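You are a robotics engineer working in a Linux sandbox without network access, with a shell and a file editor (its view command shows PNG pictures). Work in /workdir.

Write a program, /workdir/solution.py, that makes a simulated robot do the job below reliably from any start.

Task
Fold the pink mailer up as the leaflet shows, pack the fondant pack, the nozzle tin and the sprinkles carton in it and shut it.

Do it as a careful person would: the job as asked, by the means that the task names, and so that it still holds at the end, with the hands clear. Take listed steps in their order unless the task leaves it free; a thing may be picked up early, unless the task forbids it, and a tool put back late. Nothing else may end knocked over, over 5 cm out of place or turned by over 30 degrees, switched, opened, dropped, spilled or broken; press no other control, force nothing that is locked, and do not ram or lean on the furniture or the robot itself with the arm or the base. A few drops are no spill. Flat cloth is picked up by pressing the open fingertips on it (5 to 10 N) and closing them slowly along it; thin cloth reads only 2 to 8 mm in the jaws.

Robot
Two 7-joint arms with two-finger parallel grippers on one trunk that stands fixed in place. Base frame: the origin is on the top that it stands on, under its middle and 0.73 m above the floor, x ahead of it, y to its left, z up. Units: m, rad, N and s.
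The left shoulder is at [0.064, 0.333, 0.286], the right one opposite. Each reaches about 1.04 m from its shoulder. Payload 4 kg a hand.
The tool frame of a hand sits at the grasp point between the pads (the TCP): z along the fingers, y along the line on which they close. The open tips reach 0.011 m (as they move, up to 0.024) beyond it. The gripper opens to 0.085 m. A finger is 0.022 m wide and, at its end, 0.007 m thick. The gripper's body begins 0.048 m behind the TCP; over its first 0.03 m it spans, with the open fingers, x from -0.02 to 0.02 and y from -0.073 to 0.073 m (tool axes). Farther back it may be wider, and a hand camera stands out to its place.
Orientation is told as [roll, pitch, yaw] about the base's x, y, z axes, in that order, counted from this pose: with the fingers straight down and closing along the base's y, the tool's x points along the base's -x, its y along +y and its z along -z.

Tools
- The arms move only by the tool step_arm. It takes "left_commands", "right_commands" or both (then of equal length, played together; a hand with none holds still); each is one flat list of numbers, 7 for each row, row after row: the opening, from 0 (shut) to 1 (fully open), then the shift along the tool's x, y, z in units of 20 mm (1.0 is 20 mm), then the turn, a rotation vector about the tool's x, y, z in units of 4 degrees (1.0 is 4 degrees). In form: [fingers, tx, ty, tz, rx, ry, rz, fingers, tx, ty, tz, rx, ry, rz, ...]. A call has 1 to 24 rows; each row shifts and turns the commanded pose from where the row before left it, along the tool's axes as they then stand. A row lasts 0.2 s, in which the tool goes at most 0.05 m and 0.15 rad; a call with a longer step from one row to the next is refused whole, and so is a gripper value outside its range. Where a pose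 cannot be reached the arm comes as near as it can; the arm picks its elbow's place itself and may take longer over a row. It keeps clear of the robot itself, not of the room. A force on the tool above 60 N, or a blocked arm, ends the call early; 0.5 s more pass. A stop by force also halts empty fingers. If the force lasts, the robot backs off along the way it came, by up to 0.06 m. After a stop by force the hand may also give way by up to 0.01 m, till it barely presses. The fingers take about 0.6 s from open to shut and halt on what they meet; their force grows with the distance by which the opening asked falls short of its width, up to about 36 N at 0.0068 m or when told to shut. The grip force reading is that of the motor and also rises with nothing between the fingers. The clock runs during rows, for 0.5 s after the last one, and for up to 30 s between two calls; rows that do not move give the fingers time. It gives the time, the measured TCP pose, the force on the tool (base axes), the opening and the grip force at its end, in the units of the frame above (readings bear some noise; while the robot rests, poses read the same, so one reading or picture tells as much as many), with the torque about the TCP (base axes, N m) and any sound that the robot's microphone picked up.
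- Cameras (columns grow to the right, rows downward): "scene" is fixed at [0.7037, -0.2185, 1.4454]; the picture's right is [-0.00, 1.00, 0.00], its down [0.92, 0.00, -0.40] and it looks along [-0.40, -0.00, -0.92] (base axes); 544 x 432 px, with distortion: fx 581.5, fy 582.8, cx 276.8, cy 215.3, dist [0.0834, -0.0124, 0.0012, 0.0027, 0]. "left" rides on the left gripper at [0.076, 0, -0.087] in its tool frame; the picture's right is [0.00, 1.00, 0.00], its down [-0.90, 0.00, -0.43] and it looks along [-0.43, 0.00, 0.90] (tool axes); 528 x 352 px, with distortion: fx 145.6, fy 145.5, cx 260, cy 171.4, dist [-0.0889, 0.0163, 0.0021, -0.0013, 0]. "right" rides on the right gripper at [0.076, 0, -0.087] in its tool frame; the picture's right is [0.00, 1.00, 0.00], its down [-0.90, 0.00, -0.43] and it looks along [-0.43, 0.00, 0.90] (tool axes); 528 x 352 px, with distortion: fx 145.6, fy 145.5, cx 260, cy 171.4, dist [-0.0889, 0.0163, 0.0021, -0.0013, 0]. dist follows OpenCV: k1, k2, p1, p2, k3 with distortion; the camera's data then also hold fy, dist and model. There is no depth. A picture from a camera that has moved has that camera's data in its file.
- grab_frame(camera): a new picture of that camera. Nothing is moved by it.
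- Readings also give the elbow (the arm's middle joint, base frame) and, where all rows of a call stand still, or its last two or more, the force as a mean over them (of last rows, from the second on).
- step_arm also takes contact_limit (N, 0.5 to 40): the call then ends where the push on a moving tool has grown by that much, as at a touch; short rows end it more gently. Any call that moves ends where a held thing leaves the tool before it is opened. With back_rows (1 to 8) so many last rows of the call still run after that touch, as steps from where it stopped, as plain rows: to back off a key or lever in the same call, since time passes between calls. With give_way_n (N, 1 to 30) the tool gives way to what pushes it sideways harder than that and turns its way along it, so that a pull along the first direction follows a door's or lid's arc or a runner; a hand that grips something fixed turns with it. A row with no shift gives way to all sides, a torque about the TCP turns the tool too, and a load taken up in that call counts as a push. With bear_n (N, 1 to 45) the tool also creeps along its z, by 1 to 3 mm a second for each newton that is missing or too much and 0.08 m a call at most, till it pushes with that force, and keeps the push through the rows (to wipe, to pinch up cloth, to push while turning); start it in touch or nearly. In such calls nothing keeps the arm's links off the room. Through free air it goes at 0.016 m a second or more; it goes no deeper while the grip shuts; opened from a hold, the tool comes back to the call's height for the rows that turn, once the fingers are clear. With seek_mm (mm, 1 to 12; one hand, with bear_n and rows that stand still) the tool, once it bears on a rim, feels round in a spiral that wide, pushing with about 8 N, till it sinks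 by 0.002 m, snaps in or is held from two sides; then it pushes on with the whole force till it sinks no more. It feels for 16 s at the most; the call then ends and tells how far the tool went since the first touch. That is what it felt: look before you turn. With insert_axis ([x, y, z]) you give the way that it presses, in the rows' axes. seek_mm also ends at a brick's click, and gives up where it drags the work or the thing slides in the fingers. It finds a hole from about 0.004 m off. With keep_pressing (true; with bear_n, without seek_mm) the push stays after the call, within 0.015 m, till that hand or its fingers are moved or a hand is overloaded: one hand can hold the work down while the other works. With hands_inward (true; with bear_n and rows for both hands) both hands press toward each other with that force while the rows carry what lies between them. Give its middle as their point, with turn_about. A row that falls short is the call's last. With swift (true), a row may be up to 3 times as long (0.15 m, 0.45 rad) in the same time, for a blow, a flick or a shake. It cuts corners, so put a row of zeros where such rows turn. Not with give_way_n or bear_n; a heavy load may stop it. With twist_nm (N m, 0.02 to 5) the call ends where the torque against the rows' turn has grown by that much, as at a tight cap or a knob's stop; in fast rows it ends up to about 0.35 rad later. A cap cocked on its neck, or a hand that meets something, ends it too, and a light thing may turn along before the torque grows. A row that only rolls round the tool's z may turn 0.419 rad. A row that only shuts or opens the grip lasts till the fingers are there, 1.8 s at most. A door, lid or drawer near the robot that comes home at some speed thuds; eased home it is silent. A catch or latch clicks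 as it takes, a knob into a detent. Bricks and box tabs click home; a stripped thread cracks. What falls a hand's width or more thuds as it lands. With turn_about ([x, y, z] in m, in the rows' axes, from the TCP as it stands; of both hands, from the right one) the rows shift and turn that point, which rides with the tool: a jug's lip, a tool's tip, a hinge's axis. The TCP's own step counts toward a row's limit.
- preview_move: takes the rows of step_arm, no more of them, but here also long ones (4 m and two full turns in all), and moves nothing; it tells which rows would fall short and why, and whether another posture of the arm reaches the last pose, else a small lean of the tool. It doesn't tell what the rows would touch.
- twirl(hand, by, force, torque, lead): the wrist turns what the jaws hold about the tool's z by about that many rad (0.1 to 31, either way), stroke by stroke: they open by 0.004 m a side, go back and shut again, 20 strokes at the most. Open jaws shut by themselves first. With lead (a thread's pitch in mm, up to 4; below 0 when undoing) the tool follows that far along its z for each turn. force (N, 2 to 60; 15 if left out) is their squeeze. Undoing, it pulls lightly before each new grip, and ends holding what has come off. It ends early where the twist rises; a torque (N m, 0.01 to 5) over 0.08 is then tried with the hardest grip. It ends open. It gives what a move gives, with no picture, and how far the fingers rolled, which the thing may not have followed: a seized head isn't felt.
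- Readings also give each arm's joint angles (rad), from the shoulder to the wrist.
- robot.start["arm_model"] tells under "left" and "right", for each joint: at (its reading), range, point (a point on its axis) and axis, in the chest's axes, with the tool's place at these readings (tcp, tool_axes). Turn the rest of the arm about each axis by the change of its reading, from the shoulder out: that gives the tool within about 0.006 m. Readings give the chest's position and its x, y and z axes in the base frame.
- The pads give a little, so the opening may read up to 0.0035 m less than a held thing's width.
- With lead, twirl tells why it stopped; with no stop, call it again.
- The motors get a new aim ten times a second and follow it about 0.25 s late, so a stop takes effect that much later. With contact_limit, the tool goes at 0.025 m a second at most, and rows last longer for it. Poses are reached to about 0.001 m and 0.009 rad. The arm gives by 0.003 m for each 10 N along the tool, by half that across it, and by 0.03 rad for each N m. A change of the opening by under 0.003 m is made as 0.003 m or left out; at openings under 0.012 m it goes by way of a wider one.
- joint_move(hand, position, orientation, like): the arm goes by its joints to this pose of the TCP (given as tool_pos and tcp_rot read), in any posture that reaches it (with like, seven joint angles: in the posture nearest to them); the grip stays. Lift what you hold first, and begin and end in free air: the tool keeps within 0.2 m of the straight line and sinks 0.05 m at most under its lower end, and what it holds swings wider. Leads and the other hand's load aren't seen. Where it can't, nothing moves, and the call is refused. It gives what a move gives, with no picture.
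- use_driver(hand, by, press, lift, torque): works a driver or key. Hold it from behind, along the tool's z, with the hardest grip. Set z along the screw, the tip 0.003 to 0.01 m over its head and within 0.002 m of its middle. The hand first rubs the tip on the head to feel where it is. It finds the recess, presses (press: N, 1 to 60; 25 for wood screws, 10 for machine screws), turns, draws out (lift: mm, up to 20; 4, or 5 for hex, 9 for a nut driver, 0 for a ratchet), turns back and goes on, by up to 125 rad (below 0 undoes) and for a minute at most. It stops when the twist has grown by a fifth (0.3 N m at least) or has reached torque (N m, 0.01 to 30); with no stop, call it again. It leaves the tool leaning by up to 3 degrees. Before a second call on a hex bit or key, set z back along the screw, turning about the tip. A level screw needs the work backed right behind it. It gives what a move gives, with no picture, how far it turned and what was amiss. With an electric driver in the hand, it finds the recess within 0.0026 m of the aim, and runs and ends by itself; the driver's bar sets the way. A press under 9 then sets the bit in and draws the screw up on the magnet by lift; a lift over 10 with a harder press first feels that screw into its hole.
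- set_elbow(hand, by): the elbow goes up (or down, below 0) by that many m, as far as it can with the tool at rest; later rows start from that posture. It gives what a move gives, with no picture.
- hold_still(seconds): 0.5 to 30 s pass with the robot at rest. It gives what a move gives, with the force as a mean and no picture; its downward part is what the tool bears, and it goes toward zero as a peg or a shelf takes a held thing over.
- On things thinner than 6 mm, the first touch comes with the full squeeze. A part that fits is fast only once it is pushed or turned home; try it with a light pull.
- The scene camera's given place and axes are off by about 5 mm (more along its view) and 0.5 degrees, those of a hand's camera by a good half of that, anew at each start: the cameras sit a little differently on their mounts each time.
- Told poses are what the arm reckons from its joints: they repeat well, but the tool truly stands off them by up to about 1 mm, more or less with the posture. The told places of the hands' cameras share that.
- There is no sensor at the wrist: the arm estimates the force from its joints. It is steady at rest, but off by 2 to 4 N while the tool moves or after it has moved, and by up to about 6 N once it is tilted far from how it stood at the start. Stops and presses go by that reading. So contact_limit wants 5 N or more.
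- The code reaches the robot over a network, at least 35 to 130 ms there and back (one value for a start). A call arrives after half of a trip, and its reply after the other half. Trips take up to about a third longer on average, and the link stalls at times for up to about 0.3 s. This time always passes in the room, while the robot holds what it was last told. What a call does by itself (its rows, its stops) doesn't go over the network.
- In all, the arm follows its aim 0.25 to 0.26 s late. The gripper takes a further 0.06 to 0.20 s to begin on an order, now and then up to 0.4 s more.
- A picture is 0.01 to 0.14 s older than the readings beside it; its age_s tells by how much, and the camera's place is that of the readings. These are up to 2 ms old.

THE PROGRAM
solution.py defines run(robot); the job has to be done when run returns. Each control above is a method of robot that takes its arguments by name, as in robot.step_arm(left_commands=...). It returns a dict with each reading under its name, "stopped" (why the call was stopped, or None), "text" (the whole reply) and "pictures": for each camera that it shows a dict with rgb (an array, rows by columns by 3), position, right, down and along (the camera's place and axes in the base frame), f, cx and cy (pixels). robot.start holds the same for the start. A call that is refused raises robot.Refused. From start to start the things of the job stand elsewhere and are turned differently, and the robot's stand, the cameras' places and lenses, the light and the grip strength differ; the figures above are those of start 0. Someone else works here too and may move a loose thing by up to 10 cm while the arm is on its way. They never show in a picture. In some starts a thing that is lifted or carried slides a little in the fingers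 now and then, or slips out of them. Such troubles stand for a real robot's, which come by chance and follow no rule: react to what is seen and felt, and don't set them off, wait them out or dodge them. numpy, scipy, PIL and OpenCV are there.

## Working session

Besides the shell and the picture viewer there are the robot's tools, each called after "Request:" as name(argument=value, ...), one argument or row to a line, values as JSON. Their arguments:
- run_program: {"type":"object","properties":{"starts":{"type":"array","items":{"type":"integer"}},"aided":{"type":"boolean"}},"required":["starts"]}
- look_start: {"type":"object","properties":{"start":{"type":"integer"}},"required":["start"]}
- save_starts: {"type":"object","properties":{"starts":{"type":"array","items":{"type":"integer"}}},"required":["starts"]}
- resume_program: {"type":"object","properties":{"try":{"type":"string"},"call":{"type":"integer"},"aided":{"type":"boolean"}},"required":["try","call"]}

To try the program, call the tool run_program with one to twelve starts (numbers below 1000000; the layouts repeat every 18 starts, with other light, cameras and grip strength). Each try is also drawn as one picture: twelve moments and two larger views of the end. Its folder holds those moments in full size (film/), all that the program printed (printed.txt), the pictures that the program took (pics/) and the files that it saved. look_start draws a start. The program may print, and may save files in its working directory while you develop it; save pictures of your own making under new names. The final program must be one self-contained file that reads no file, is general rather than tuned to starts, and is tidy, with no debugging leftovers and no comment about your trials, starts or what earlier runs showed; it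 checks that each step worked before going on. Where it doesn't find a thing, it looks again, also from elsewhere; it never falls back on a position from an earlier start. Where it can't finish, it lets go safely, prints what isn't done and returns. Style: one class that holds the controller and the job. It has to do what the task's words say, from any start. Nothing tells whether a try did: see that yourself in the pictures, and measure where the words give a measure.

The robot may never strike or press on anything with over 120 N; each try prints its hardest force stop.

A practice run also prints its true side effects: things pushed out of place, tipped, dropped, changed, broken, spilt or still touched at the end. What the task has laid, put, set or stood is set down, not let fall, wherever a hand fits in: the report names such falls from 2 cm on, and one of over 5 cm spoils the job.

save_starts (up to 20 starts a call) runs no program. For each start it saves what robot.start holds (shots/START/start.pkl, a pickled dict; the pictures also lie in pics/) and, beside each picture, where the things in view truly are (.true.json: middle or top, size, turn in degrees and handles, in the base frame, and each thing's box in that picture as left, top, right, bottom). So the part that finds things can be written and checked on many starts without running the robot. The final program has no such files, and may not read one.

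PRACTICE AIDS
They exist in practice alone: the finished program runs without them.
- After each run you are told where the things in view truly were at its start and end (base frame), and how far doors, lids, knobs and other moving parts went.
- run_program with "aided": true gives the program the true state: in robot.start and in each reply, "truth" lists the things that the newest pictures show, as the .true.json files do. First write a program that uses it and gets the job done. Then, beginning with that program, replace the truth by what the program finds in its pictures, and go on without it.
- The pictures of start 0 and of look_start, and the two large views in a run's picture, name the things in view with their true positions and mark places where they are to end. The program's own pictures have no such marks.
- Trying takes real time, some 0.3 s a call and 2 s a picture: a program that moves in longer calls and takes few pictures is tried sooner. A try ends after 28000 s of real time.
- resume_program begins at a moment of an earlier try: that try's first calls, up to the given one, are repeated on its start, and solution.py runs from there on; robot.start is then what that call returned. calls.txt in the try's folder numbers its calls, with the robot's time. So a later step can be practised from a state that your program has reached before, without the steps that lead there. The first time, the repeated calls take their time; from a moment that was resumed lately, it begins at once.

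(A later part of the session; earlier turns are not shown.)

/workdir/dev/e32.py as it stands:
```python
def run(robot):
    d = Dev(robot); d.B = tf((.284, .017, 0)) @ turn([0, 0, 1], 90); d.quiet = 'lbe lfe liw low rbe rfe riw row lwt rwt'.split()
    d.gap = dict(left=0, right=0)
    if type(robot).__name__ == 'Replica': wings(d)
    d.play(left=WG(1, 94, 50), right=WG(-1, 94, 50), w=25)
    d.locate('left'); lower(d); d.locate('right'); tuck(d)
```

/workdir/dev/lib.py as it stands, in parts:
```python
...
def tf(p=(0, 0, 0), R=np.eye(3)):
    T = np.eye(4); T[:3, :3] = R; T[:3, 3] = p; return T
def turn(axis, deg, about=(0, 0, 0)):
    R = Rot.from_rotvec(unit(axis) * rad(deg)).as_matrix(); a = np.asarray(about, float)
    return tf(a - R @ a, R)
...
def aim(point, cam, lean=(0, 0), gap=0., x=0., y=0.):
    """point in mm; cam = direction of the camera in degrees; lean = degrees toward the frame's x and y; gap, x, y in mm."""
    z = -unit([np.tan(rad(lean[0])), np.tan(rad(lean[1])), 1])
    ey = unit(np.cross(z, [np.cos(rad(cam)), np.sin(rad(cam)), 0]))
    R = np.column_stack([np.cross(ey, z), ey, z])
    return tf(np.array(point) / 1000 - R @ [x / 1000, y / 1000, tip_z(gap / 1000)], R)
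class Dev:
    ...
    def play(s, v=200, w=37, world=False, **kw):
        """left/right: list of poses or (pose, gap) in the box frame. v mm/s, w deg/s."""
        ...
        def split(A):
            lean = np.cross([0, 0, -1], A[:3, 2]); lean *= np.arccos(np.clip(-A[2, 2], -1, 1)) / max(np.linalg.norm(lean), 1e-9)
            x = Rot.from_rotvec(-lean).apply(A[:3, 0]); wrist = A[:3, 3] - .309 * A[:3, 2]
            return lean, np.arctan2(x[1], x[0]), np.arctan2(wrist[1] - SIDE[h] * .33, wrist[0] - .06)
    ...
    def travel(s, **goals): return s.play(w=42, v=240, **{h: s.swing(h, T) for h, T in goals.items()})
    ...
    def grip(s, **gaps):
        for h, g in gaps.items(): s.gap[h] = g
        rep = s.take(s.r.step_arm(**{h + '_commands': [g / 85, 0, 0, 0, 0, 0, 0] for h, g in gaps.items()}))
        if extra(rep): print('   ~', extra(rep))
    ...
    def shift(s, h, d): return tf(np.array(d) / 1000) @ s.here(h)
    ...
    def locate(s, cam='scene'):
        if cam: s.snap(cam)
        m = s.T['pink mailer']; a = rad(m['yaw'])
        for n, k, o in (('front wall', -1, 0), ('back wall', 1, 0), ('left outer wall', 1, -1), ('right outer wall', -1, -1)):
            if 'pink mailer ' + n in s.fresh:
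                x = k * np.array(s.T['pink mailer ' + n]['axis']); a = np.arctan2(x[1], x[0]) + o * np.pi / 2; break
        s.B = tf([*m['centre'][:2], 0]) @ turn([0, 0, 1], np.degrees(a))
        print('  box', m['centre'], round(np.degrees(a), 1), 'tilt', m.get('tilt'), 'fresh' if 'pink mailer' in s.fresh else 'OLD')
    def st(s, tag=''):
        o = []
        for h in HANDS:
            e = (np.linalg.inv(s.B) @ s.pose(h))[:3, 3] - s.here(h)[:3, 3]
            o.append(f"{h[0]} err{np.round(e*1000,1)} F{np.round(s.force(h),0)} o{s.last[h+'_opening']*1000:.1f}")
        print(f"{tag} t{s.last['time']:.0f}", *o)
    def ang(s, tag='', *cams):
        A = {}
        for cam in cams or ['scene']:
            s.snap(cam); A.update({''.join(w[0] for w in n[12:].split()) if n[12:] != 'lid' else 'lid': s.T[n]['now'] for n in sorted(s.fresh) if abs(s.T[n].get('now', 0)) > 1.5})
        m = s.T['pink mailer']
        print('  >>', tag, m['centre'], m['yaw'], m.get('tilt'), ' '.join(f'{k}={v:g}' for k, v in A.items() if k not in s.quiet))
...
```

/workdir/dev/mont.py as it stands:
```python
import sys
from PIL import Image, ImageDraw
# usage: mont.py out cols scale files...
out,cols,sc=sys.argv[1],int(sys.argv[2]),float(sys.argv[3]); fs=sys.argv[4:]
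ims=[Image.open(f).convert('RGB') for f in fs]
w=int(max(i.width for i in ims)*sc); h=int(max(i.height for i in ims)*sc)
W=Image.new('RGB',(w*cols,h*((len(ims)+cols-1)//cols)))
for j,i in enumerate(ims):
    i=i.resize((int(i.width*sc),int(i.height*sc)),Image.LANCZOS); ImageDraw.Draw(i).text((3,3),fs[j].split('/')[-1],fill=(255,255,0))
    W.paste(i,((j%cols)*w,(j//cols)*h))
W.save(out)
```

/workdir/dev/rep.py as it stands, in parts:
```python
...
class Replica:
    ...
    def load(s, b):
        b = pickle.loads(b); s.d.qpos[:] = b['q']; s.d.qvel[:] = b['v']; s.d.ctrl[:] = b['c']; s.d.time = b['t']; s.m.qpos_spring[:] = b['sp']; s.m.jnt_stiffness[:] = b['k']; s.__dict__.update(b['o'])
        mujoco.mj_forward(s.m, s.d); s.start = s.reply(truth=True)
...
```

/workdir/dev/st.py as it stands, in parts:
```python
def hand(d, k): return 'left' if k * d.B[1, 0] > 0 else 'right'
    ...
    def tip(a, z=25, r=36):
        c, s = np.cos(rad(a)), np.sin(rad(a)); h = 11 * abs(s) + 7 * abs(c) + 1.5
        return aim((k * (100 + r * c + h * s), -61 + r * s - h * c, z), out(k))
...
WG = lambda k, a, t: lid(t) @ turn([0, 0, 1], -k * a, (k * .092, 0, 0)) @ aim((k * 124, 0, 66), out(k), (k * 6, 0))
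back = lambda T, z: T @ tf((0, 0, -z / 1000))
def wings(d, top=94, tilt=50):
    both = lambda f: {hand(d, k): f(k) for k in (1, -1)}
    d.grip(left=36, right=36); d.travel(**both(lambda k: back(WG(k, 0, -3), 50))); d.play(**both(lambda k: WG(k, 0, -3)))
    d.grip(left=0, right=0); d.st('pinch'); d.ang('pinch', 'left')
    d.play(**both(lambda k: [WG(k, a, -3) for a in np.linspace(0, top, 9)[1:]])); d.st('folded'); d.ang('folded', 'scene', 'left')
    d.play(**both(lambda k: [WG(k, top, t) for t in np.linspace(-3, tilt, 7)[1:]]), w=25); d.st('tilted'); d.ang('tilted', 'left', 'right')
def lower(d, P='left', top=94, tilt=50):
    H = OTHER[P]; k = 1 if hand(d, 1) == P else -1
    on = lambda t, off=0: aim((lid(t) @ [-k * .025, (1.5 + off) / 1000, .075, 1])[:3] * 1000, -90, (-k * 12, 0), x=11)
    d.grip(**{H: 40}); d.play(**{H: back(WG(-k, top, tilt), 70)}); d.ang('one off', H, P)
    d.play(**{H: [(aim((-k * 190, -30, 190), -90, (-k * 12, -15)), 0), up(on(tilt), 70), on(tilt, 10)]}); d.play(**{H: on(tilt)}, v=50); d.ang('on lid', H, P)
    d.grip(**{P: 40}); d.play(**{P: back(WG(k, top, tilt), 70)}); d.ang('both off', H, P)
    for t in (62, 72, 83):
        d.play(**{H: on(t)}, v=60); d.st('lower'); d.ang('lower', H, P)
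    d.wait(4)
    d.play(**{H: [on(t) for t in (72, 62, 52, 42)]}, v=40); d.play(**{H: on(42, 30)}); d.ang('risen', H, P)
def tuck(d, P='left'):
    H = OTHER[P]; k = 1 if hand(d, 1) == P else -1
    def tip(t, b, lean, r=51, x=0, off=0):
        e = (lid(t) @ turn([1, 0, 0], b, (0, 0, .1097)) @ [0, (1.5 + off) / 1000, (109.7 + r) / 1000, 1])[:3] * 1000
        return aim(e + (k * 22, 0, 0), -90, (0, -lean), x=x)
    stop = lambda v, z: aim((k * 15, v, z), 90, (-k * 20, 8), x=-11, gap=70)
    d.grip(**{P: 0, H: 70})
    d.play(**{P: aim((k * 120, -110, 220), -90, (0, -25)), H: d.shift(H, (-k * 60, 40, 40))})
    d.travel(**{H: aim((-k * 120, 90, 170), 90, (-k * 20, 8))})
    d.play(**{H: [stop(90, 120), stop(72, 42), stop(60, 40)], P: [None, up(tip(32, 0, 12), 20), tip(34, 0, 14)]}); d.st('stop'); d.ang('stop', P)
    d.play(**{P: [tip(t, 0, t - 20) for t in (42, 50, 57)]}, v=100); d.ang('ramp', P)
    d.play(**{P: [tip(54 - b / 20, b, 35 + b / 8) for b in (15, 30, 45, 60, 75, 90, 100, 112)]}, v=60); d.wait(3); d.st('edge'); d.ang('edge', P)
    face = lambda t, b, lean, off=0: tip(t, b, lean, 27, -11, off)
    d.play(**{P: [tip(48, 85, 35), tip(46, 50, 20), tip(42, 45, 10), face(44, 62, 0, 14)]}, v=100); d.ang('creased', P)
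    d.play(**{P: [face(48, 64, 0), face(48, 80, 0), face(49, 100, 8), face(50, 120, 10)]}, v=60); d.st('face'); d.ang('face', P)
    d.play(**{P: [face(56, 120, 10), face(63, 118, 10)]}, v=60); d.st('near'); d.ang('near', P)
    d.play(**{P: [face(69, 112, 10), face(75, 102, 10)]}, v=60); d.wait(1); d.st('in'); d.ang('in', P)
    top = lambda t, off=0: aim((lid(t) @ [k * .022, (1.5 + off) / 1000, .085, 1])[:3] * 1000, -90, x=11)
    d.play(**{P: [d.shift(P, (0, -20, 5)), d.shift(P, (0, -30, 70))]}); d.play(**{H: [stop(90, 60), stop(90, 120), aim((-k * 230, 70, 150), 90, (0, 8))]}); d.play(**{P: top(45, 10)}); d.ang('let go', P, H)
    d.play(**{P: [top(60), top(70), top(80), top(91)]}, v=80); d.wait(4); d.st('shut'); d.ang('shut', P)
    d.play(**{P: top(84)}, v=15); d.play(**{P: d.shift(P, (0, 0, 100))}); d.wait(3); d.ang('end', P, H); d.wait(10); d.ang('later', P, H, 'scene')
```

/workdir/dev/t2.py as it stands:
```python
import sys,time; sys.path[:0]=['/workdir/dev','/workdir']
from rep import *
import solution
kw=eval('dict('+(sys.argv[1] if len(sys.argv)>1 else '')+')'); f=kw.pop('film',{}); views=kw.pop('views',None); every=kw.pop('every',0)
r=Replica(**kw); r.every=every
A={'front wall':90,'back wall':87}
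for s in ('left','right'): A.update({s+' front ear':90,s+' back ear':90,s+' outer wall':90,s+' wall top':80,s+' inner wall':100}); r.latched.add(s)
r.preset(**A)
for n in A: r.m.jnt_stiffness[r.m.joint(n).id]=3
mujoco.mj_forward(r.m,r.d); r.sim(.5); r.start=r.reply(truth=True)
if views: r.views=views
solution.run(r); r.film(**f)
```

View /workdir/start0/pics/000_scene.png

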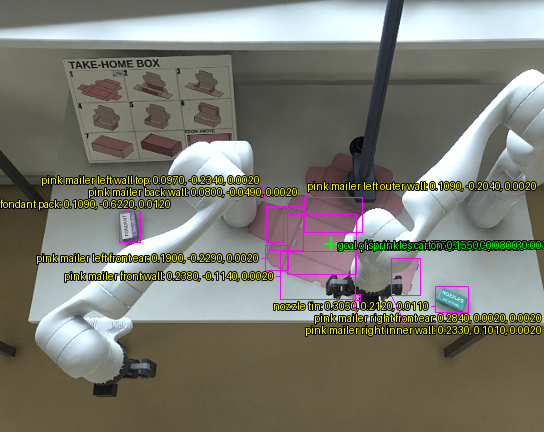

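```bash
cd /workdir; python3 - <<'E'
s=open('dev/st.py').read()
s=s.replace("""d.grip(**{P: 40}); d.play(**{P: back(WG(k, top, tilt), 70)}); d.ang('both off', H, P)""","""d.grip(**{P: 40}); d.play(**{P: [back(WG(k, top, tilt), 70), tf((k * .08, 0, .02)) @ back(WG(k, top, tilt), 75)]}); d.ang('both off', H, P)""")
s=s.replace("""    d.play(**{P: aim((k * 120, -110, 220), -90, (0, -25)), H: d.shift(H, (-k * 60, 40, 40))})
    d.travel(**{H: aim((-k * 120, 90, 170), 90, (-k * 20, 8))})""","""    d.play(**{P: aim((k * 120, -110, 220), -90, (0, -25)), H: d.shift(H, (-k * 40, 20, 40))})
    d.travel(**{H: aim((-k * 50, 85, 190), 90, (-k * 20, 8))})""")
s=s.replace("aim((-k * 230, 70, 150), 90, (0, 8))","aim((-k * 150, 70, 190), 90, (-k * 5, 0))")
open('dev/st.py','w').write(s)
E
cat dev/lib.py dev/st.py dev/e32.py > solution.py; time python3 dev/t2.py "pose=(.284,0.017,90),muf=1.,views=[(0,8,.36)],film=dict(cols=6,most=24,W=260,H=230,at=(0,0,.13))" | cut -c1-260
```

```text
pinch t7 l err[-1.5  0.   0.1] F[-3.  0.  0.] o2.8 r err[1.6 0.1 0.2] F[3. 0. 1.] o2.8
      contacts: L pad1/R lid wing 22, L pad-1/R lid wing 37, L lid wing/R pad1 42, L lid wing/R pad-1 21 
  >> pinch [0.2835, 0.0165, 0.0015] 90.0 0.0 bw=87.4 fw=89.9
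folded t11 l err[0.3 0.  0. ] F[1. 0. 0.] o2.8 r err[-0.2  0.   0.1] F[-0.  0.  0.] o2.8
      contacts: L pad1/R lid wing 17, L pad-1/R lid wing 17, L lid wing/R pad1 25, L lid wing/R pad-1 24 
      contacts:  
  >> folded [0.2855, 0.0174, 0.0015] 90.3 0.0 bw=87.1 fw=90 llw=93.5 rlw=94
tilted t14 l err[ 0.3 -0.4  0.6] F[ 1. -1.  2.] o2.8 r err[-0.1 -0.   1.2] F[-0. -0.  4.] o2.8
      contacts: L pad1/R lid wing 25, L pad-1/R lid wing 37, L lid wing/R pad1 16, L lid wing/R pad-1 13 
      contacts:  
  >> tilted [0.283, 0.0172, 0.0015] 90.0 0.0 bw=88.9 fw=90 llw=93.6 lid=51.4 rlw=93.9
      contacts: L pad1/R lid wing 16, L pad-1/R lid wing 29, L lid wing/R pad1 15, L lid wing/R pad-1 11 
  box [0.2828, 0.0171, 0.0015] 90.0 tilt 0.0 fresh
      contacts: L pad1/R lid wing 26, L pad-1/R lid wing 20, L lid wing/R pad1 9, L lid wing/R pad-1 5 
      contacts:  
  >> one off [0.2812, 0.0156, 0.0026] 89.2 0.6 bw=89 fw=90.1 llw=87.5 lid=51.3 rlw=92.7
      contacts: L pad1/R lid wing 18, L pad-1/R lid wing 16, lid/R pad-1 3 
      contacts:  
  >> on lid [0.2818, 0.0159, 0.002] 89.6 0.3 bw=88.9 fw=90.1 llw=87.5 lid=51.5 rlw=93.1
      contacts: lid/R pad-1 1, L pad1/R lid wing 6, L pad-1/R lid wing 9 
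      contacts:  
  >> both off [0.2816, 0.0127, 0.0015] 89.3 0.0 bw=88.9 fw=90.1 llw=87.6 lid=51.4 rlw=87.6
lower t24 l err[-0. -0. -0.] F[-0.  0. -0.] o40.0 r err[-0.2  0.   1.1] F[-0.  0.  4.] o0.0
      contacts: lid/R pad-1 4 
      contacts:  
  >> lower [0.2816, 0.0127, 0.0015] 89.3 0.0 bw=89.6 fw=90.1 llw=87.5 lid=61.8 rlw=87.5
lower t25 l err[-0. -0. -0.] F[-0. -0. -0.] o40.0 r err[-0.2 -0.2  1.2] F[-0. -0.  4.] o0.0
      contacts: lid/R pad-1 4 
      contacts:  
  >> lower [0.2816, 0.0127, 0.0015] 89.3 0.0 bw=89.8 fw=90.1 llw=87.6 lid=71.7 rlw=87.6
lower t26 l err[-0. -0. -0.] F[-0. -0. -0.] o40.0 r err[-0.2 -0.5  1.1] F[-0. -1.  4.] o0.0
      contacts: lid/R pad-1 5 
      contacts:  
  >> lower [0.2815, 0.0127, 0.0015] 89.3 0.0 bw=90 fw=90 llw=87.6 lid=82.8 rlw=87.6
      contacts: lid/R pad-1 3 
      contacts:  
  >> risen [0.2815, 0.0129, 0.0015] 89.3 0.0 bw=88.3 fw=90 llw=87.6 lid=70.9 rlw=87.6
      contacts:  
  box [0.2815, 0.0129, 0.0015] 89.3 tilt 0.0 fresh
stop t43 l err[0. 0. 0.] F[0. 0. 0.] o0.0 r err[0. 0. 0.] F[0. 0. 0.] o70.0
      contacts:  
  >> stop [0.2816, 0.0129, 0.0015] 89.3 0.0 bw=88.3 fw=90 llw=87.6 lid=70.2 rlw=87.6
      contacts:  
  >> ramp [0.2816, 0.0129, 0.0015] 89.3 0.0 bw=88.3 fw=90 llw=87.6 lid=70.2 rlw=87.6
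edge t51 l err[ 0.  -0.7  0.6] F[ 0. -1.  2.] o0.0 r err[0.  0.6 0. ] F[0. 1. 0.] o70.0
      contacts: L pad1/tuck flap 1, L pad-1/tuck flap 1, back wall/R pad1 5, back wall/R pad-1 1 
  >> edge [0.2795, 0.0126, 0.0015] 89.0 0.0 bw=89.1 fw=90 llw=87.6 lid=82.4 rlw=87.6 tf=1.8
      contacts: L pad1/tuck flap 0, L pad-1/tuck flap 0 
  >> creased [0.2813, 0.0129, 0.0015] 88.6 0.0 bw=88.4 fw=90 llw=87.6 lid=72.2 rlw=87.6 tf=2
face t55 l err[ 0.  -0.3  0.4] F[ 0. -1.  1.] o0.0 r err[ 0. -0. -0.] F[0. 0. 0.] o70.0
      contacts: L pad-1/tuck flap 1 
  >> face [0.2812, 0.0129, 0.0015] 88.6 0.0 bw=88.4 fw=90 llw=87.6 lid=71.9 rlw=87.6 tf=2.3
near t56 l err[-0.1  0.1  0.6] F[-0.  0.  2.] o0.0 r err[ 0. -0. -0.] F[0. 0. 0.] o70.0
      contacts: L pad1/tuck flap 1, L pad-1/tuck flap 2 
  >> near [0.2812, 0.0129, 0.0017] 88.6 0.2 bw=90.4 fw=90 llw=87.6 lid=80.3 rlw=87.6 tf=5.1
in t58 l err[-0.2 -0.5  3. ] F[-0. -1. 10.] o0.0 r err[ 0. -0. -0.] F[0. 0. 0.] o70.0
      contacts: L pad1/tuck flap 3, L pad-1/tuck flap 2, L pad1/lid 3, L pad-1/lid 1 
  >> in [0.282, 0.0129, 0.0096] 88.6 8.3 bw=91 fw=90 llw=87.6 lid=88.3 rlw=87.6 tf=2.4
      contacts: L pad1/lid 2, L pad-1/lid 1, L pad1/tuck flap 1, L pad-1/tuck flap 1 
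      contacts:  
  >> let go [0.2866, 0.0124, 0.0015] 88.8 0.0 bw=88.2 fw=90.1 llw=87.6 lid=74.5 rlw=87.6 tf=1.7
shut t68 l err[-0.  -0.6  2. ] F[-0. -1.  7.] o0.0 r err[ 0. -0. -0.] F[ 0.  0. -0.] o70.0
      contacts: L pad1/lid 2, L pad-1/lid 3 
  >> shut [0.2861, 0.0124, 0.0015] 88.8 0.0 bw=89.4 fw=90 llw=87.6 lid=90 rlw=87.6
      contacts: L pad1/lid 1, L pad-1/lid 1 
      contacts:  
  >> end [0.286, 0.0122, 0.0015] 88.8 0.0 bw=88.2 fw=90 llw=86.9 lid=75.9 rlw=87.6 tf=2.2
      contacts:  
      contacts:  
      contacts:  
  >> later [0.286, 0.0122, 0.0015] 88.8 0.0 bw=88.1 fw=90 llw=87.6 lid=74.1 rlw=87.6 tf=2
real	0m19.691s
user	0m19.554s
sys	0m0.140s
```

```bash
cd /workdir; sed -i 's/for t in (62, 72, 83):/for t in (62, 72, 80):/' dev/st.py; cat > dev/e32.py <<'E'
def run(robot):
    d = Dev(robot); d.B = tf((.284, .017, 0)) @ turn([0, 0, 1], 90); d.quiet = 'lbe lfe liw low rbe rfe riw row lwt rwt'.split()
    d.gap = dict(left=0, right=0)
    if type(robot).__name__ == 'Replica': wings(d)
    d.play(left=WG(1, 94, 50), right=WG(-1, 94, 50), w=25)
    d.locate('left'); lower(d); d.locate('right')
E
cat dev/lib.py dev/st.py dev/e32.py > solution.py
```

```text
(no output)
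```

Request:
resume_program(
  try="033_start8",
  call=328,
  aided=true,
)

```text
start 8: the program ran to its end; ended at 419 s after 29 calls; force stops 0; side effects: none; picture: runs/037_start8/film.png
truly, at the start (base frame, m): pink mailer middle [0.166, -0.06, 0.002], turned 81.0 degrees; fondant pack middle [0.187, -0.383, 0.012], turned 0.0 degrees; pink mailer inside top [0.162, -0.059, 0.003], turned 81.0 degrees; nozzle tin middle [0.157, 0.322, 0.011], turned 93.0 degrees; sprinkles carton middle [0.091, 0.226, 0.013], turned 119.0 degrees; pink mailer right front ear middle [0.269, 0.049, 0.002], turned to -0.0 degrees (shut 90.0, open 0.0); pink mailer left front ear middle [0.228, -0.197, 0.002], turned to -0.0 degrees (shut 90.0, open 0.0); pink mailer right inner wall middle [0.198, 0.134, 0.002], turned to 0.0 degrees (shut 90.0, open 0.0); pink mailer right wall top middle [0.193, 0.103, 0.002], turned to 0.0 degrees (shut 90.0, open 0.0); pink mailer front wall middle [0.25, -0.074, 0.002], turned to 0.0 degrees (shut 90.0, open 0.0); pink mailer right outer wall middle [0.188, 0.071, 0.002], turned to -0.0 degrees (shut 90.0, open 0.0); pink mailer left outer wall middle [0.144, -0.191, 0.002], turned to -0.0 degrees (shut 90.0, open 0.0); pink mailer left wall top middle [0.139, -0.222, 0.002], turned to 0.0 degrees (shut 90.0, open 0.0); pink mailer left inner wall middle [0.134, -0.254, 0.002], turned to 0.0 degrees (shut 90.0, open 0.0); pink mailer right back ear middle [0.103, 0.077, 0.002], turned to 0.0 degrees (shut 90.0, open 0.0)
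truly, at the end (base frame, m): pink mailer middle [0.284, 0.015, 0.002], turned 90.0 degrees; fondant pack middle [0.187, -0.383, 0.012], turned 0.0 degrees; nozzle tin middle [0.157, 0.322, 0.011], turned 93.0 degrees; sprinkles carton middle [0.091, 0.226, 0.013], turned 119.0 degrees; pink mailer lid middle [0.276, 0.015, 0.089], turned to 56.4 degrees (shut 90.0, open 0.0); pink mailer tuck flap middle [0.344, 0.015, 0.132], turned to -0.0 degrees (shut 90.0, open 0.0); pink mailer left lid wing middle [0.288, -0.078, 0.071], turned to 88.0 degrees (shut 90.0, open 0.0); pink mailer back wall middle [0.229, 0.014, 0.031], turned to 91.3 degrees (shut 90.0, open 0.0); pink mailer left wall top middle [0.285, -0.086, 0.06], turned to 78.7 degrees (shut 90.0, open 0.0); pink mailer right lid wing middle [0.287, 0.107, 0.071], turned to 88.0 degrees (shut 90.0, open 0.0); pink mailer right wall top middle [0.284, 0.115, 0.06], turned to 76.5 degrees (shut 90.0, open 0.0); pink mailer left inner wall middle [0.285, -0.082, 0.032], turned to 100.5 degrees (shut 90.0, open 0.0); pink mailer right front ear middle [0.315, 0.115, 0.029], turned to 89.5 degrees (shut 90.0, open 0.0); pink mailer left outer wall middle [0.285, -0.089, 0.031], turned to 89.6 degrees (shut 90.0, open 0.0); pink mailer right outer wall middle [0.284, 0.118, 0.031], turned to 89.7 degrees (shut 90.0, open 0.0); pink mailer front wall middle [0.341, 0.015, 0.03], turned to 90.3 degrees (shut 90.0, open 0.0)
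truly, parts that move: pink mailer right front ear turns from 90 (shut) to 0 (open) degrees: -0 at the start, -0 to 89.5 on the way, 89.5 at the end; pink mailer left front ear turns from 90 (shut) to 0 (open) degrees: -0 at the start, -0 to 89.5 on the way, 89.5 at the end; pink mailer right inner wall turns from 90 (shut) to 0 (open) degrees: 0 at the start, 0 to 102.6 on the way, 102.6 at the end; pink mailer right wall top turns from 90 (shut) to 0 (open) degrees: 0 at the start, 0 to 76.6 on the way, 76.5 at the end; pink mailer front wall turns from 90 (shut) to 0 (open) degrees: 0 at the start, 0 to 90.3 on the way, 90.3 at the end; pink mailer right outer wall turns from 90 (shut) to 0 (open) degrees: -0 at the start, -0 to 89.7 on the way, 89.7 at the end; pink mailer left outer wall turns from 90 (shut) to 0 (open) degrees: -0 at the start, -0 to 89.6 on the way, 89.6 at the end; pink mailer left wall top turns from 90 (shut) to 0 (open) degrees: 0 at the start, 0 to 78.8 on the way, 78.7 at the end
  box [0.28, 0.017, 0.002] 90.0 tilt 0 fresh
  >> one off [0.28, 0.017, 0.002] 90.0 0 fw=90.3 llw=87.8 lid=48.2 rlw=93.8
  >> on lid [0.279, 0.017, 0.002] 90.0 0 bw=91.3 fw=90.3 llw=87.8 lid=48.2 rlw=93.7
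  >> both off [0.282, 0.016, 0.002] 90.0 0 bw=91.3 fw=90.3 llw=87.7 lid=46 rlw=87.7
lower t408 l err[-0.2  0.2 -0.2] F[-1. -0. -0.] o40.1 r err[1.  0.4 0.8] F[-1.  2.  4.] o0.0
  >> lower [0.284, 0.015, 0.002] 90.0 0 bw=91.3 fw=90.3 llw=88 lid=57.2 rlw=88
lower t409 l err[-0.2  0.2 -0.2] F[-1. -0. -0.] o40.1 r err[ 0.9 -0.5  0.5] F[-0.  1.  4.] o0.0
  >> lower [0.284, 0.015, 0.002] 90.0 0 bw=91.3 fw=90.3 llw=88.4 lid=68.6 rlw=88.4
lower t410 l err[-0.2  0.2 -0.2] F[-1. -0. -0.] o40.1 r err[ 1.1 -0.6  1.2] F[0. 1. 4.] o0.0
  >> lower [0.284, 0.015, 0.002] 90.0 0 bw=91.3 fw=90.3 llw=88.6 lid=76.9 rlw=88.6
  >> risen [0.284, 0.015, 0.002] 90.0 0 bw=91.3 fw=90.3 llw=88 lid=56.4 rlw=88
  box [0.284, 0.015, 0.002] 90.6 tilt 0 fresh
```

```bash
cd /workdir; tail -3 runs/037_start8/calls.txt | cut -c1-200; cat > dev/e33.py <<'E'
def run(robot):
    d = Dev(robot); d.quiet = 'lbe lfe liw low rbe rfe riw row lwt rwt'.split()
    d.gap = dict(left=40, right=0)
    d.B = tf((.284, .015, 0)) @ turn([0, 0, 1], 90.4); tuck(d)
E
python3 - <<'E'
s=open('/workdir/dev/st.py').read()
s=s.replace("[tip(t, 0, t - 20) for t in (42, 50, 57)]","[tip(t, 0, t - 20) for t in (42, 52, 60)]").replace("tip(54 - b / 20, b,","tip(57 - b / 16, b,")
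open('/workdir/dev/st.py','w').write(s)
E
cat dev/lib.py dev/st.py dev/e33.py > solution.py
```

```text
355 418.2 s grab_frame
356 418.3 s grab_frame
357 418.5 s grab_frame
```

View /workdir/runs/037_start8/film.png

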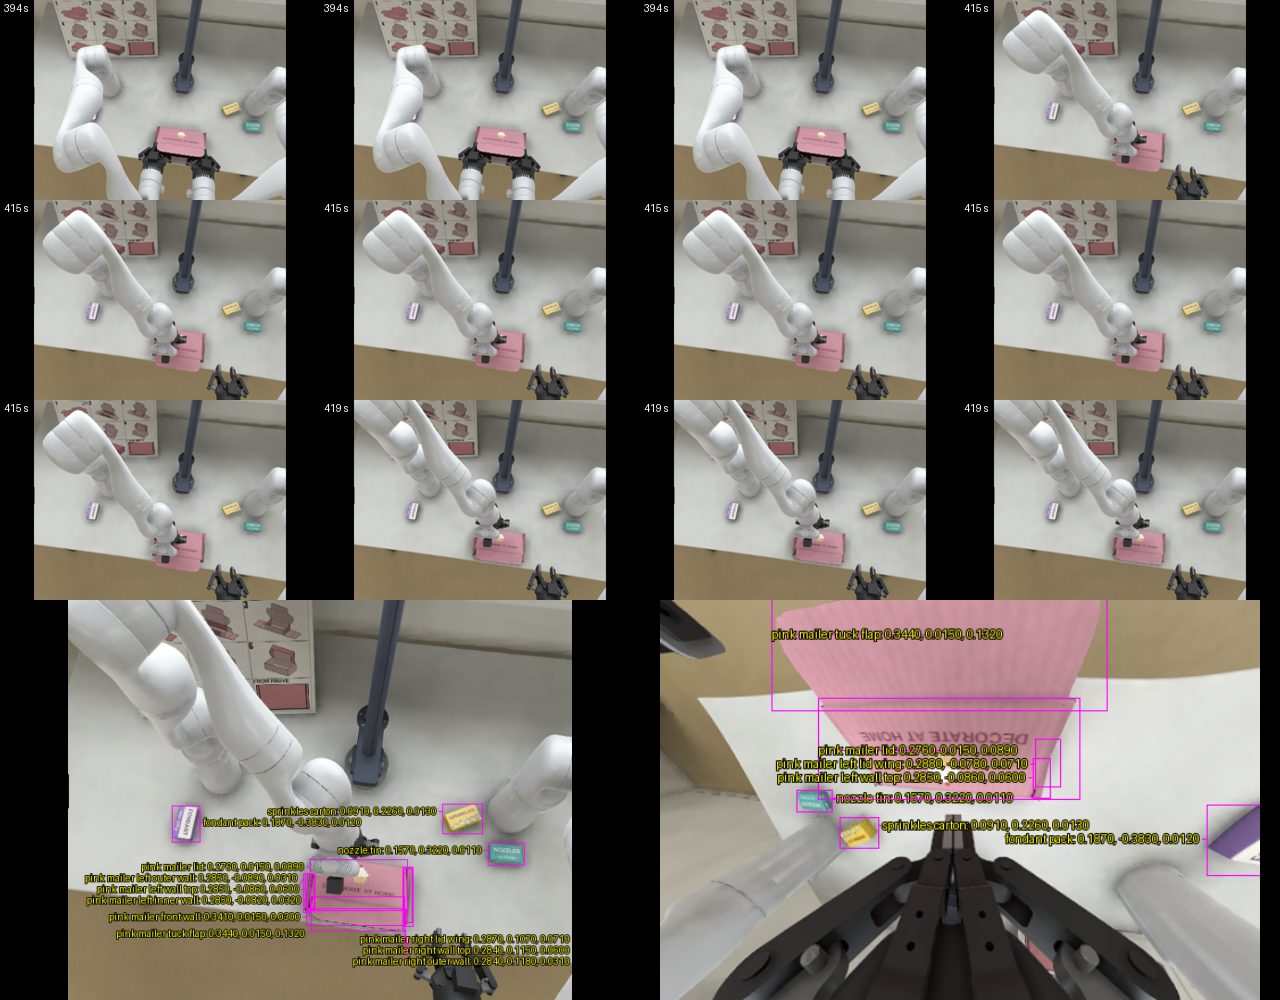

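Request:
resume_program(
  try="037_start8",
  call=357,
  aided=true,
)

```text
start 8: the program ran to its end; ended at 478 s after 36 calls; force stops 0; side effects: none; picture: runs/038_start8/film.png
truly, at the start (base frame, m): pink mailer middle [0.166, -0.06, 0.002], turned 81.0 degrees; fondant pack middle [0.187, -0.383, 0.012], turned 0.0 degrees; pink mailer inside top [0.162, -0.059, 0.003], turned 81.0 degrees; nozzle tin middle [0.157, 0.322, 0.011], turned 93.0 degrees; sprinkles carton middle [0.091, 0.226, 0.013], turned 119.0 degrees; pink mailer right front ear middle [0.269, 0.049, 0.002], turned to -0.0 degrees (shut 90.0, open 0.0); pink mailer left front ear middle [0.228, -0.197, 0.002], turned to -0.0 degrees (shut 90.0, open 0.0); pink mailer right inner wall middle [0.198, 0.134, 0.002], turned to 0.0 degrees (shut 90.0, open 0.0); pink mailer right wall top middle [0.193, 0.103, 0.002], turned to 0.0 degrees (shut 90.0, open 0.0); pink mailer front wall middle [0.25, -0.074, 0.002], turned to 0.0 degrees (shut 90.0, open 0.0); pink mailer right outer wall middle [0.188, 0.071, 0.002], turned to -0.0 degrees (shut 90.0, open 0.0); pink mailer left outer wall middle [0.144, -0.191, 0.002], turned to -0.0 degrees (shut 90.0, open 0.0); pink mailer left wall top middle [0.139, -0.222, 0.002], turned to 0.0 degrees (shut 90.0, open 0.0); pink mailer left inner wall middle [0.134, -0.254, 0.002], turned to 0.0 degrees (shut 90.0, open 0.0); pink mailer right back ear middle [0.103, 0.077, 0.002], turned to 0.0 degrees (shut 90.0, open 0.0)
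truly, at the end (base frame, m): fondant pack middle [0.187, -0.383, 0.012], turned 0.0 degrees; nozzle tin middle [0.157, 0.322, 0.011], turned 93.0 degrees; sprinkles carton middle [0.091, 0.226, 0.013], turned 119.0 degrees; pink mailer lid middle [0.321, 0.021, 0.071], turned to 76.4 degrees (shut 90.0, open 0.0); pink mailer tuck flap middle [0.4, 0.015, 0.088], turned to 0.3 degrees (shut 90.0, open 0.0); pink mailer right wall top middle [0.331, 0.121, 0.06], turned to 75.8 degrees (shut 90.0, open 0.0); pink mailer back wall middle [0.267, 0.025, 0.031], turned to 91.3 degrees (shut 90.0, open 0.0); pink mailer left wall top middle [0.315, -0.079, 0.06], turned to 77.8 degrees (shut 90.0, open 0.0); pink mailer left lid wing middle [0.32, -0.071, 0.051], turned to 88.6 degrees (shut 90.0, open 0.0); pink mailer right inner wall middle [0.33, 0.117, 0.033], turned to 103.2 degrees (shut 90.0, open 0.0); pink mailer front wall middle [0.379, 0.017, 0.03], turned to 90.2 degrees (shut 90.0, open 0.0); pink mailer right outer wall middle [0.331, 0.124, 0.031], turned to 89.7 degrees (shut 90.0, open 0.0); pink mailer left inner wall middle [0.315, -0.075, 0.032], turned to 101.4 degrees (shut 90.0, open 0.0); pink mailer left outer wall middle [0.315, -0.082, 0.031], turned to 89.7 degrees (shut 90.0, open 0.0)
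truly, parts that move: pink mailer right front ear turns from 90 (shut) to 0 (open) degrees: -0 at the start, -0 to -0 on the way, -0 at the end; pink mailer left front ear turns from 90 (shut) to 0 (open) degrees: -0 at the start, -0 to 89.5 on the way, 89.5 at the end; pink mailer right inner wall turns from 90 (shut) to 0 (open) degrees: 0 at the start, 0 to 103.2 on the way, 103.2 at the end; pink mailer right wall top turns from 90 (shut) to 0 (open) degrees: 0 at the start, 0 to 76.6 on the way, 75.8 at the end; pink mailer front wall turns from 90 (shut) to 0 (open) degrees: 0 at the start, 0 to 90.3 on the way, 90.2 at the end; pink mailer right outer wall turns from 90 (shut) to 0 (open) degrees: -0 at the start, -0 to 89.7 on the way, 89.7 at the end; pink mailer left outer wall turns from 90 (shut) to 0 (open) degrees: -0 at the start, -0 to 89.7 on the way, 89.7 at the end; pink mailer left wall top turns from 90 (shut) to 0 (open) degrees: 0 at the start, 0 to 78.8 on the way, 77.8 at the end
stop t430 l err[-0.3  0.8  0. ] F[-1.  1. -1.] o0.0 r err[ 0.   0.2 -0.5] F[-1.  1.  0.] o70.4
  >> stop [0.284, 0.015, 0.002] 90.0 0 bw=91.3 fw=90.3 llw=88 lid=56.4
  >> ramp [0.284, 0.015, 0.003] 90.0 2 bw=91.3 fw=90.3 llw=88.1 lid=60.1 rlw=88.1 tf=2
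edge t438 l err[-0.1 -0.4  1. ] F[-2. -2. -0.] o0.0 r err[-0.2  0.7 -0.6] F[-2.  3.  0.] o70.7
  >> edge [0.28, 0.015, 0.002] 91.0 0 bw=91.3 fw=90.3 llw=88.7 lid=81.4 rlw=88.7 tf=1.6
  >> creased [0.307, 0.018, 0.002] 88.0 0 bw=91.3 fw=90.3 llw=88.3 lid=67.2
face t443 l err[-0.3  0.5  0.1] F[-2. -0. -0.] o0.0 r err[ 0.1 -0.1 -0.3] F[-2.  1.  1.] o70.4
  >> face [0.307, 0.018, 0.002] 88.0 0 bw=91.3 fw=90.3 llw=88.3 lid=67.2
near t444 l err[-0.5  0.5  0.9] F[-2.  1.  2.] o0.0 r err[ 0.1  0.  -0.3] F[-1.  1.  1.] o70.4
  >> near [0.308, 0.018, 0.002] 88.0 0 bw=91.3 fw=90.3 llw=88.6 lid=77.5
in t448 l err[-0.3 -0.6  4.7] F[ 1.  1. 11.] o0.0 r err[ 0.   0.  -0.3] F[-2.  1.  1.] o70.4
  >> in [0.315, 0.019, 0.004] 87.0 3 bw=91.3 fw=90.2 llw=88.7 lid=88
  >> let go [0.323, 0.021, 0.002] 86.0 0 bw=91.3 fw=90.2 llw=88.4 lid=69.8 rlw=88.4
shut t460 l err[ 0.2 -0.9  2.4] F[-1. -2.  6.] o0.0 r err[-0.5 -0.3 -0.4] F[ 0.  1. -1.] o70.4
  >> shut [0.323, 0.021, 0.002] 86.0 0 bw=91.3 fw=90.2 llw=88.8 lid=87.8 rlw=88.8
  >> end [0.323, 0.021, 0.002] 86.0 0 bw=91.3 fw=90.2 llw=88.6 lid=76.4
  >> later [0.323, 0.021, 0.002] 86.0 0 bw=91.3 fw=90.2 llw=88.6 lid=76.4
```

```bash
cd /workdir; ls runs/038_start8/pics/*.png | head -30; python3 dev/mont.py v/a.png 3 0.8 $(ls runs/038_start8/pics/*.png | head -7)
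```

```text
runs/038_start8/pics/417_right.png
runs/038_start8/pics/422_left.png
runs/038_start8/pics/424_left.png
runs/038_start8/pics/428_left.png
runs/038_start8/pics/430_left.png
runs/038_start8/pics/432_left.png
runs/038_start8/pics/434_left.png
runs/038_start8/pics/437_left.png
runs/038_start8/pics/441_left.png
runs/038_start8/pics/442_right.png
runs/038_start8/pics/445_left.png
runs/038_start8/pics/450_left.png
runs/038_start8/pics/451_right.png
runs/038_start8/pics/453_left.png
runs/038_start8/pics/454_right.png
runs/038_start8/pics/455_scene.png
```

View /workdir/v/a.png

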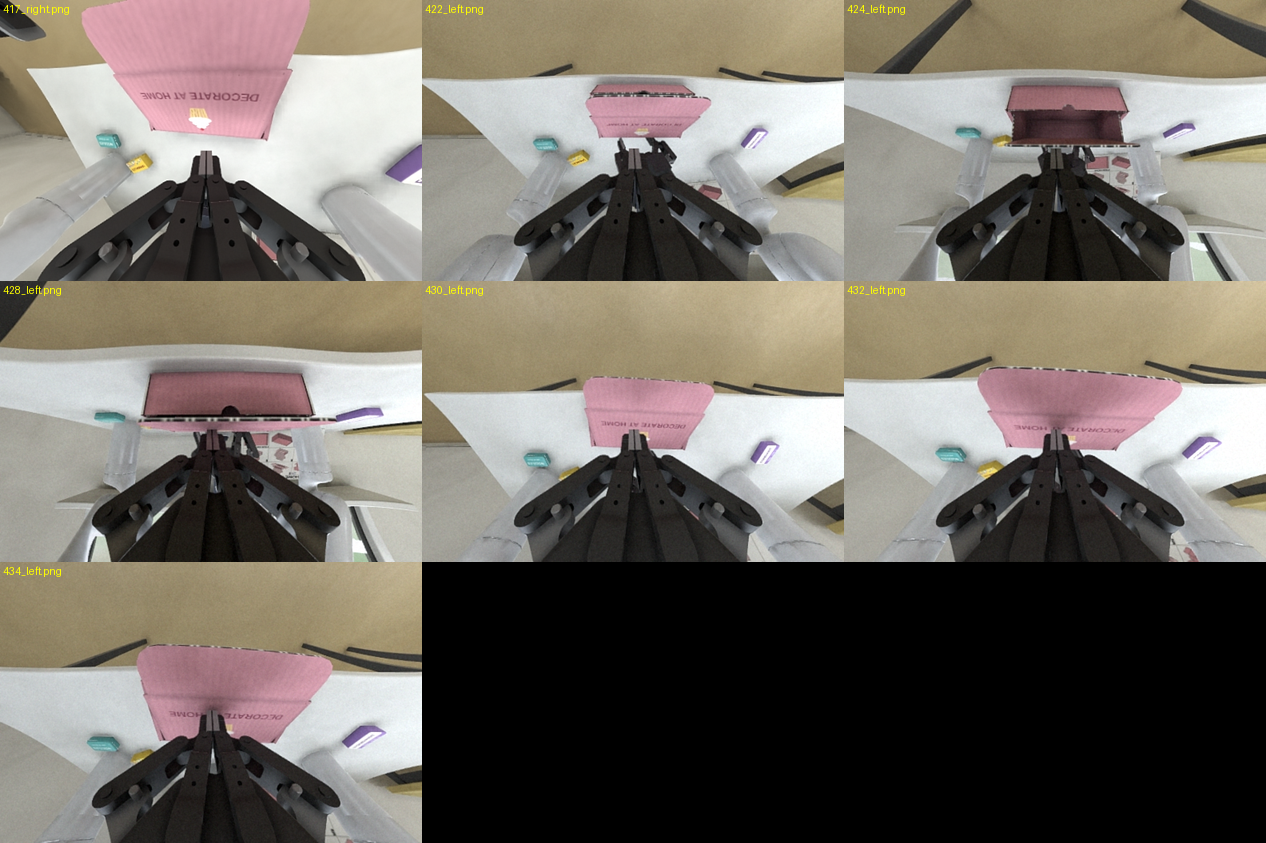

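```bash
cd /workdir
python3 - <<'E'
import pickle, numpy as np
s=pickle.load(open('shots/8/start.pkl','rb'))
print(s.keys())
import pprint; pprint.pprint(s['arm_model'],width=200,compact=True)
import json
for t in json.load(open('shots/8/pics/000_scene.true.json')) if isinstance(json.load(open('shots/8/pics/000_scene.true.json')),list) else json.load(open('shots/8/pics/000_scene.true.json'))['things']:
    if 'wing' in t['name'] or 'tuck' in t['name'] or t['name'].endswith('lid'): print(t)
E
```

```text
dict_keys(['stopped', 'text', 'time', 'left_tool_pos', 'left_tcp_rot', 'left_ft_force', 'left_wrist_torque', 'left_opening', 'left_gripper_force', 'left_joint angles', 'left_elbow', 'right_tool_pos', 'right_tcp_rot', 'right_ft_force', 'right_wrist_torque', 'right_opening', 'right_gripper_force', 'right_joint angles', 'right_elbow', 'chest position', 'chest axes', 'pictures', 'arm_model'])
{'left': {'at': [0.09861, 0.34994, -0.52482, 1.53781, 0.17907, 1.30236, 2.49774],
          'axis': [[0.0, 0.0, -1.0], [0.0985, 0.9951, 0.0], [0.3412, -0.0338, 0.9394], [0.5536, 0.8149, -0.1718], [0.7706, -0.5794, -0.2655], [0.601, 0.7993, -0.0001], [-0.0003, 0.0002, -1.0]],
          'point': [[0.06, 0.33, -0.1283], [0.0605, 0.3353, 0.0], [0.1329, 0.3346, 0.1977], [0.2012, 0.3223, 0.3964], [0.3583, 0.1963, 0.3421], [0.4398, 0.1348, 0.314], [0.4396, 0.1347, 0.1465]],
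          'range': [[-3.05433, 3.05433], [-2.19911, 2.19911], [-3.05433, 3.05433], [0.03491, 2.53073], [-3.05433, 3.05433], [-2.04204, 2.04204], [-3.05433, 3.05433]],
          'slides': [False, False, False, False, False, False, False],
          'tcp': [0.4396, 0.1347, 0.0045],
          'tool_axes': [[-1.0, 0.0009, 0.0003], [0.0009, 1.0, 0.0002], [-0.0003, 0.0002, -1.0]]},
 'right': {'at': [-0.41068, 0.58189, -1.05208, 1.54357, 0.51574, 1.31842, 2.43962],
           'axis': [[0.0, 0.0, 1.0], [0.3992, 0.9168, 0.0], [-0.5039, 0.2194, -0.8354], [-0.4672, 0.7442, 0.4773], [-0.7399, -0.6247, 0.2497], [-0.6452, 0.7641, -0.0002], [-0.0001, 0.0002, 1.0]],
           'point': [[0.06, -0.33, -0.1283], [0.0579, -0.3349, 0.0], [0.1613, -0.3869, 0.1758], [0.2644, -0.4284, 0.3546], [0.4156, -0.2934, 0.3056], [0.4939, -0.2271, 0.2791],
                     [0.4938, -0.227, 0.1117]],
           'range': [[-3.05433, 3.05433], [-2.19911, 2.19911], [-3.05433, 3.05433], [0.03491, 2.53073], [-3.05433, 3.05433], [-2.04204, 2.04204], [-3.05433, 3.05433]],
           'slides': [False, False, False, False, False, False, False],
           'tcp': [0.4938, -0.227, -0.0304],
           'tool_axes': [[-1.0, 0.0008, -0.0001], [0.0008, 1.0, -0.0002], [0.0001, -0.0002, -1.0]]}}
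```

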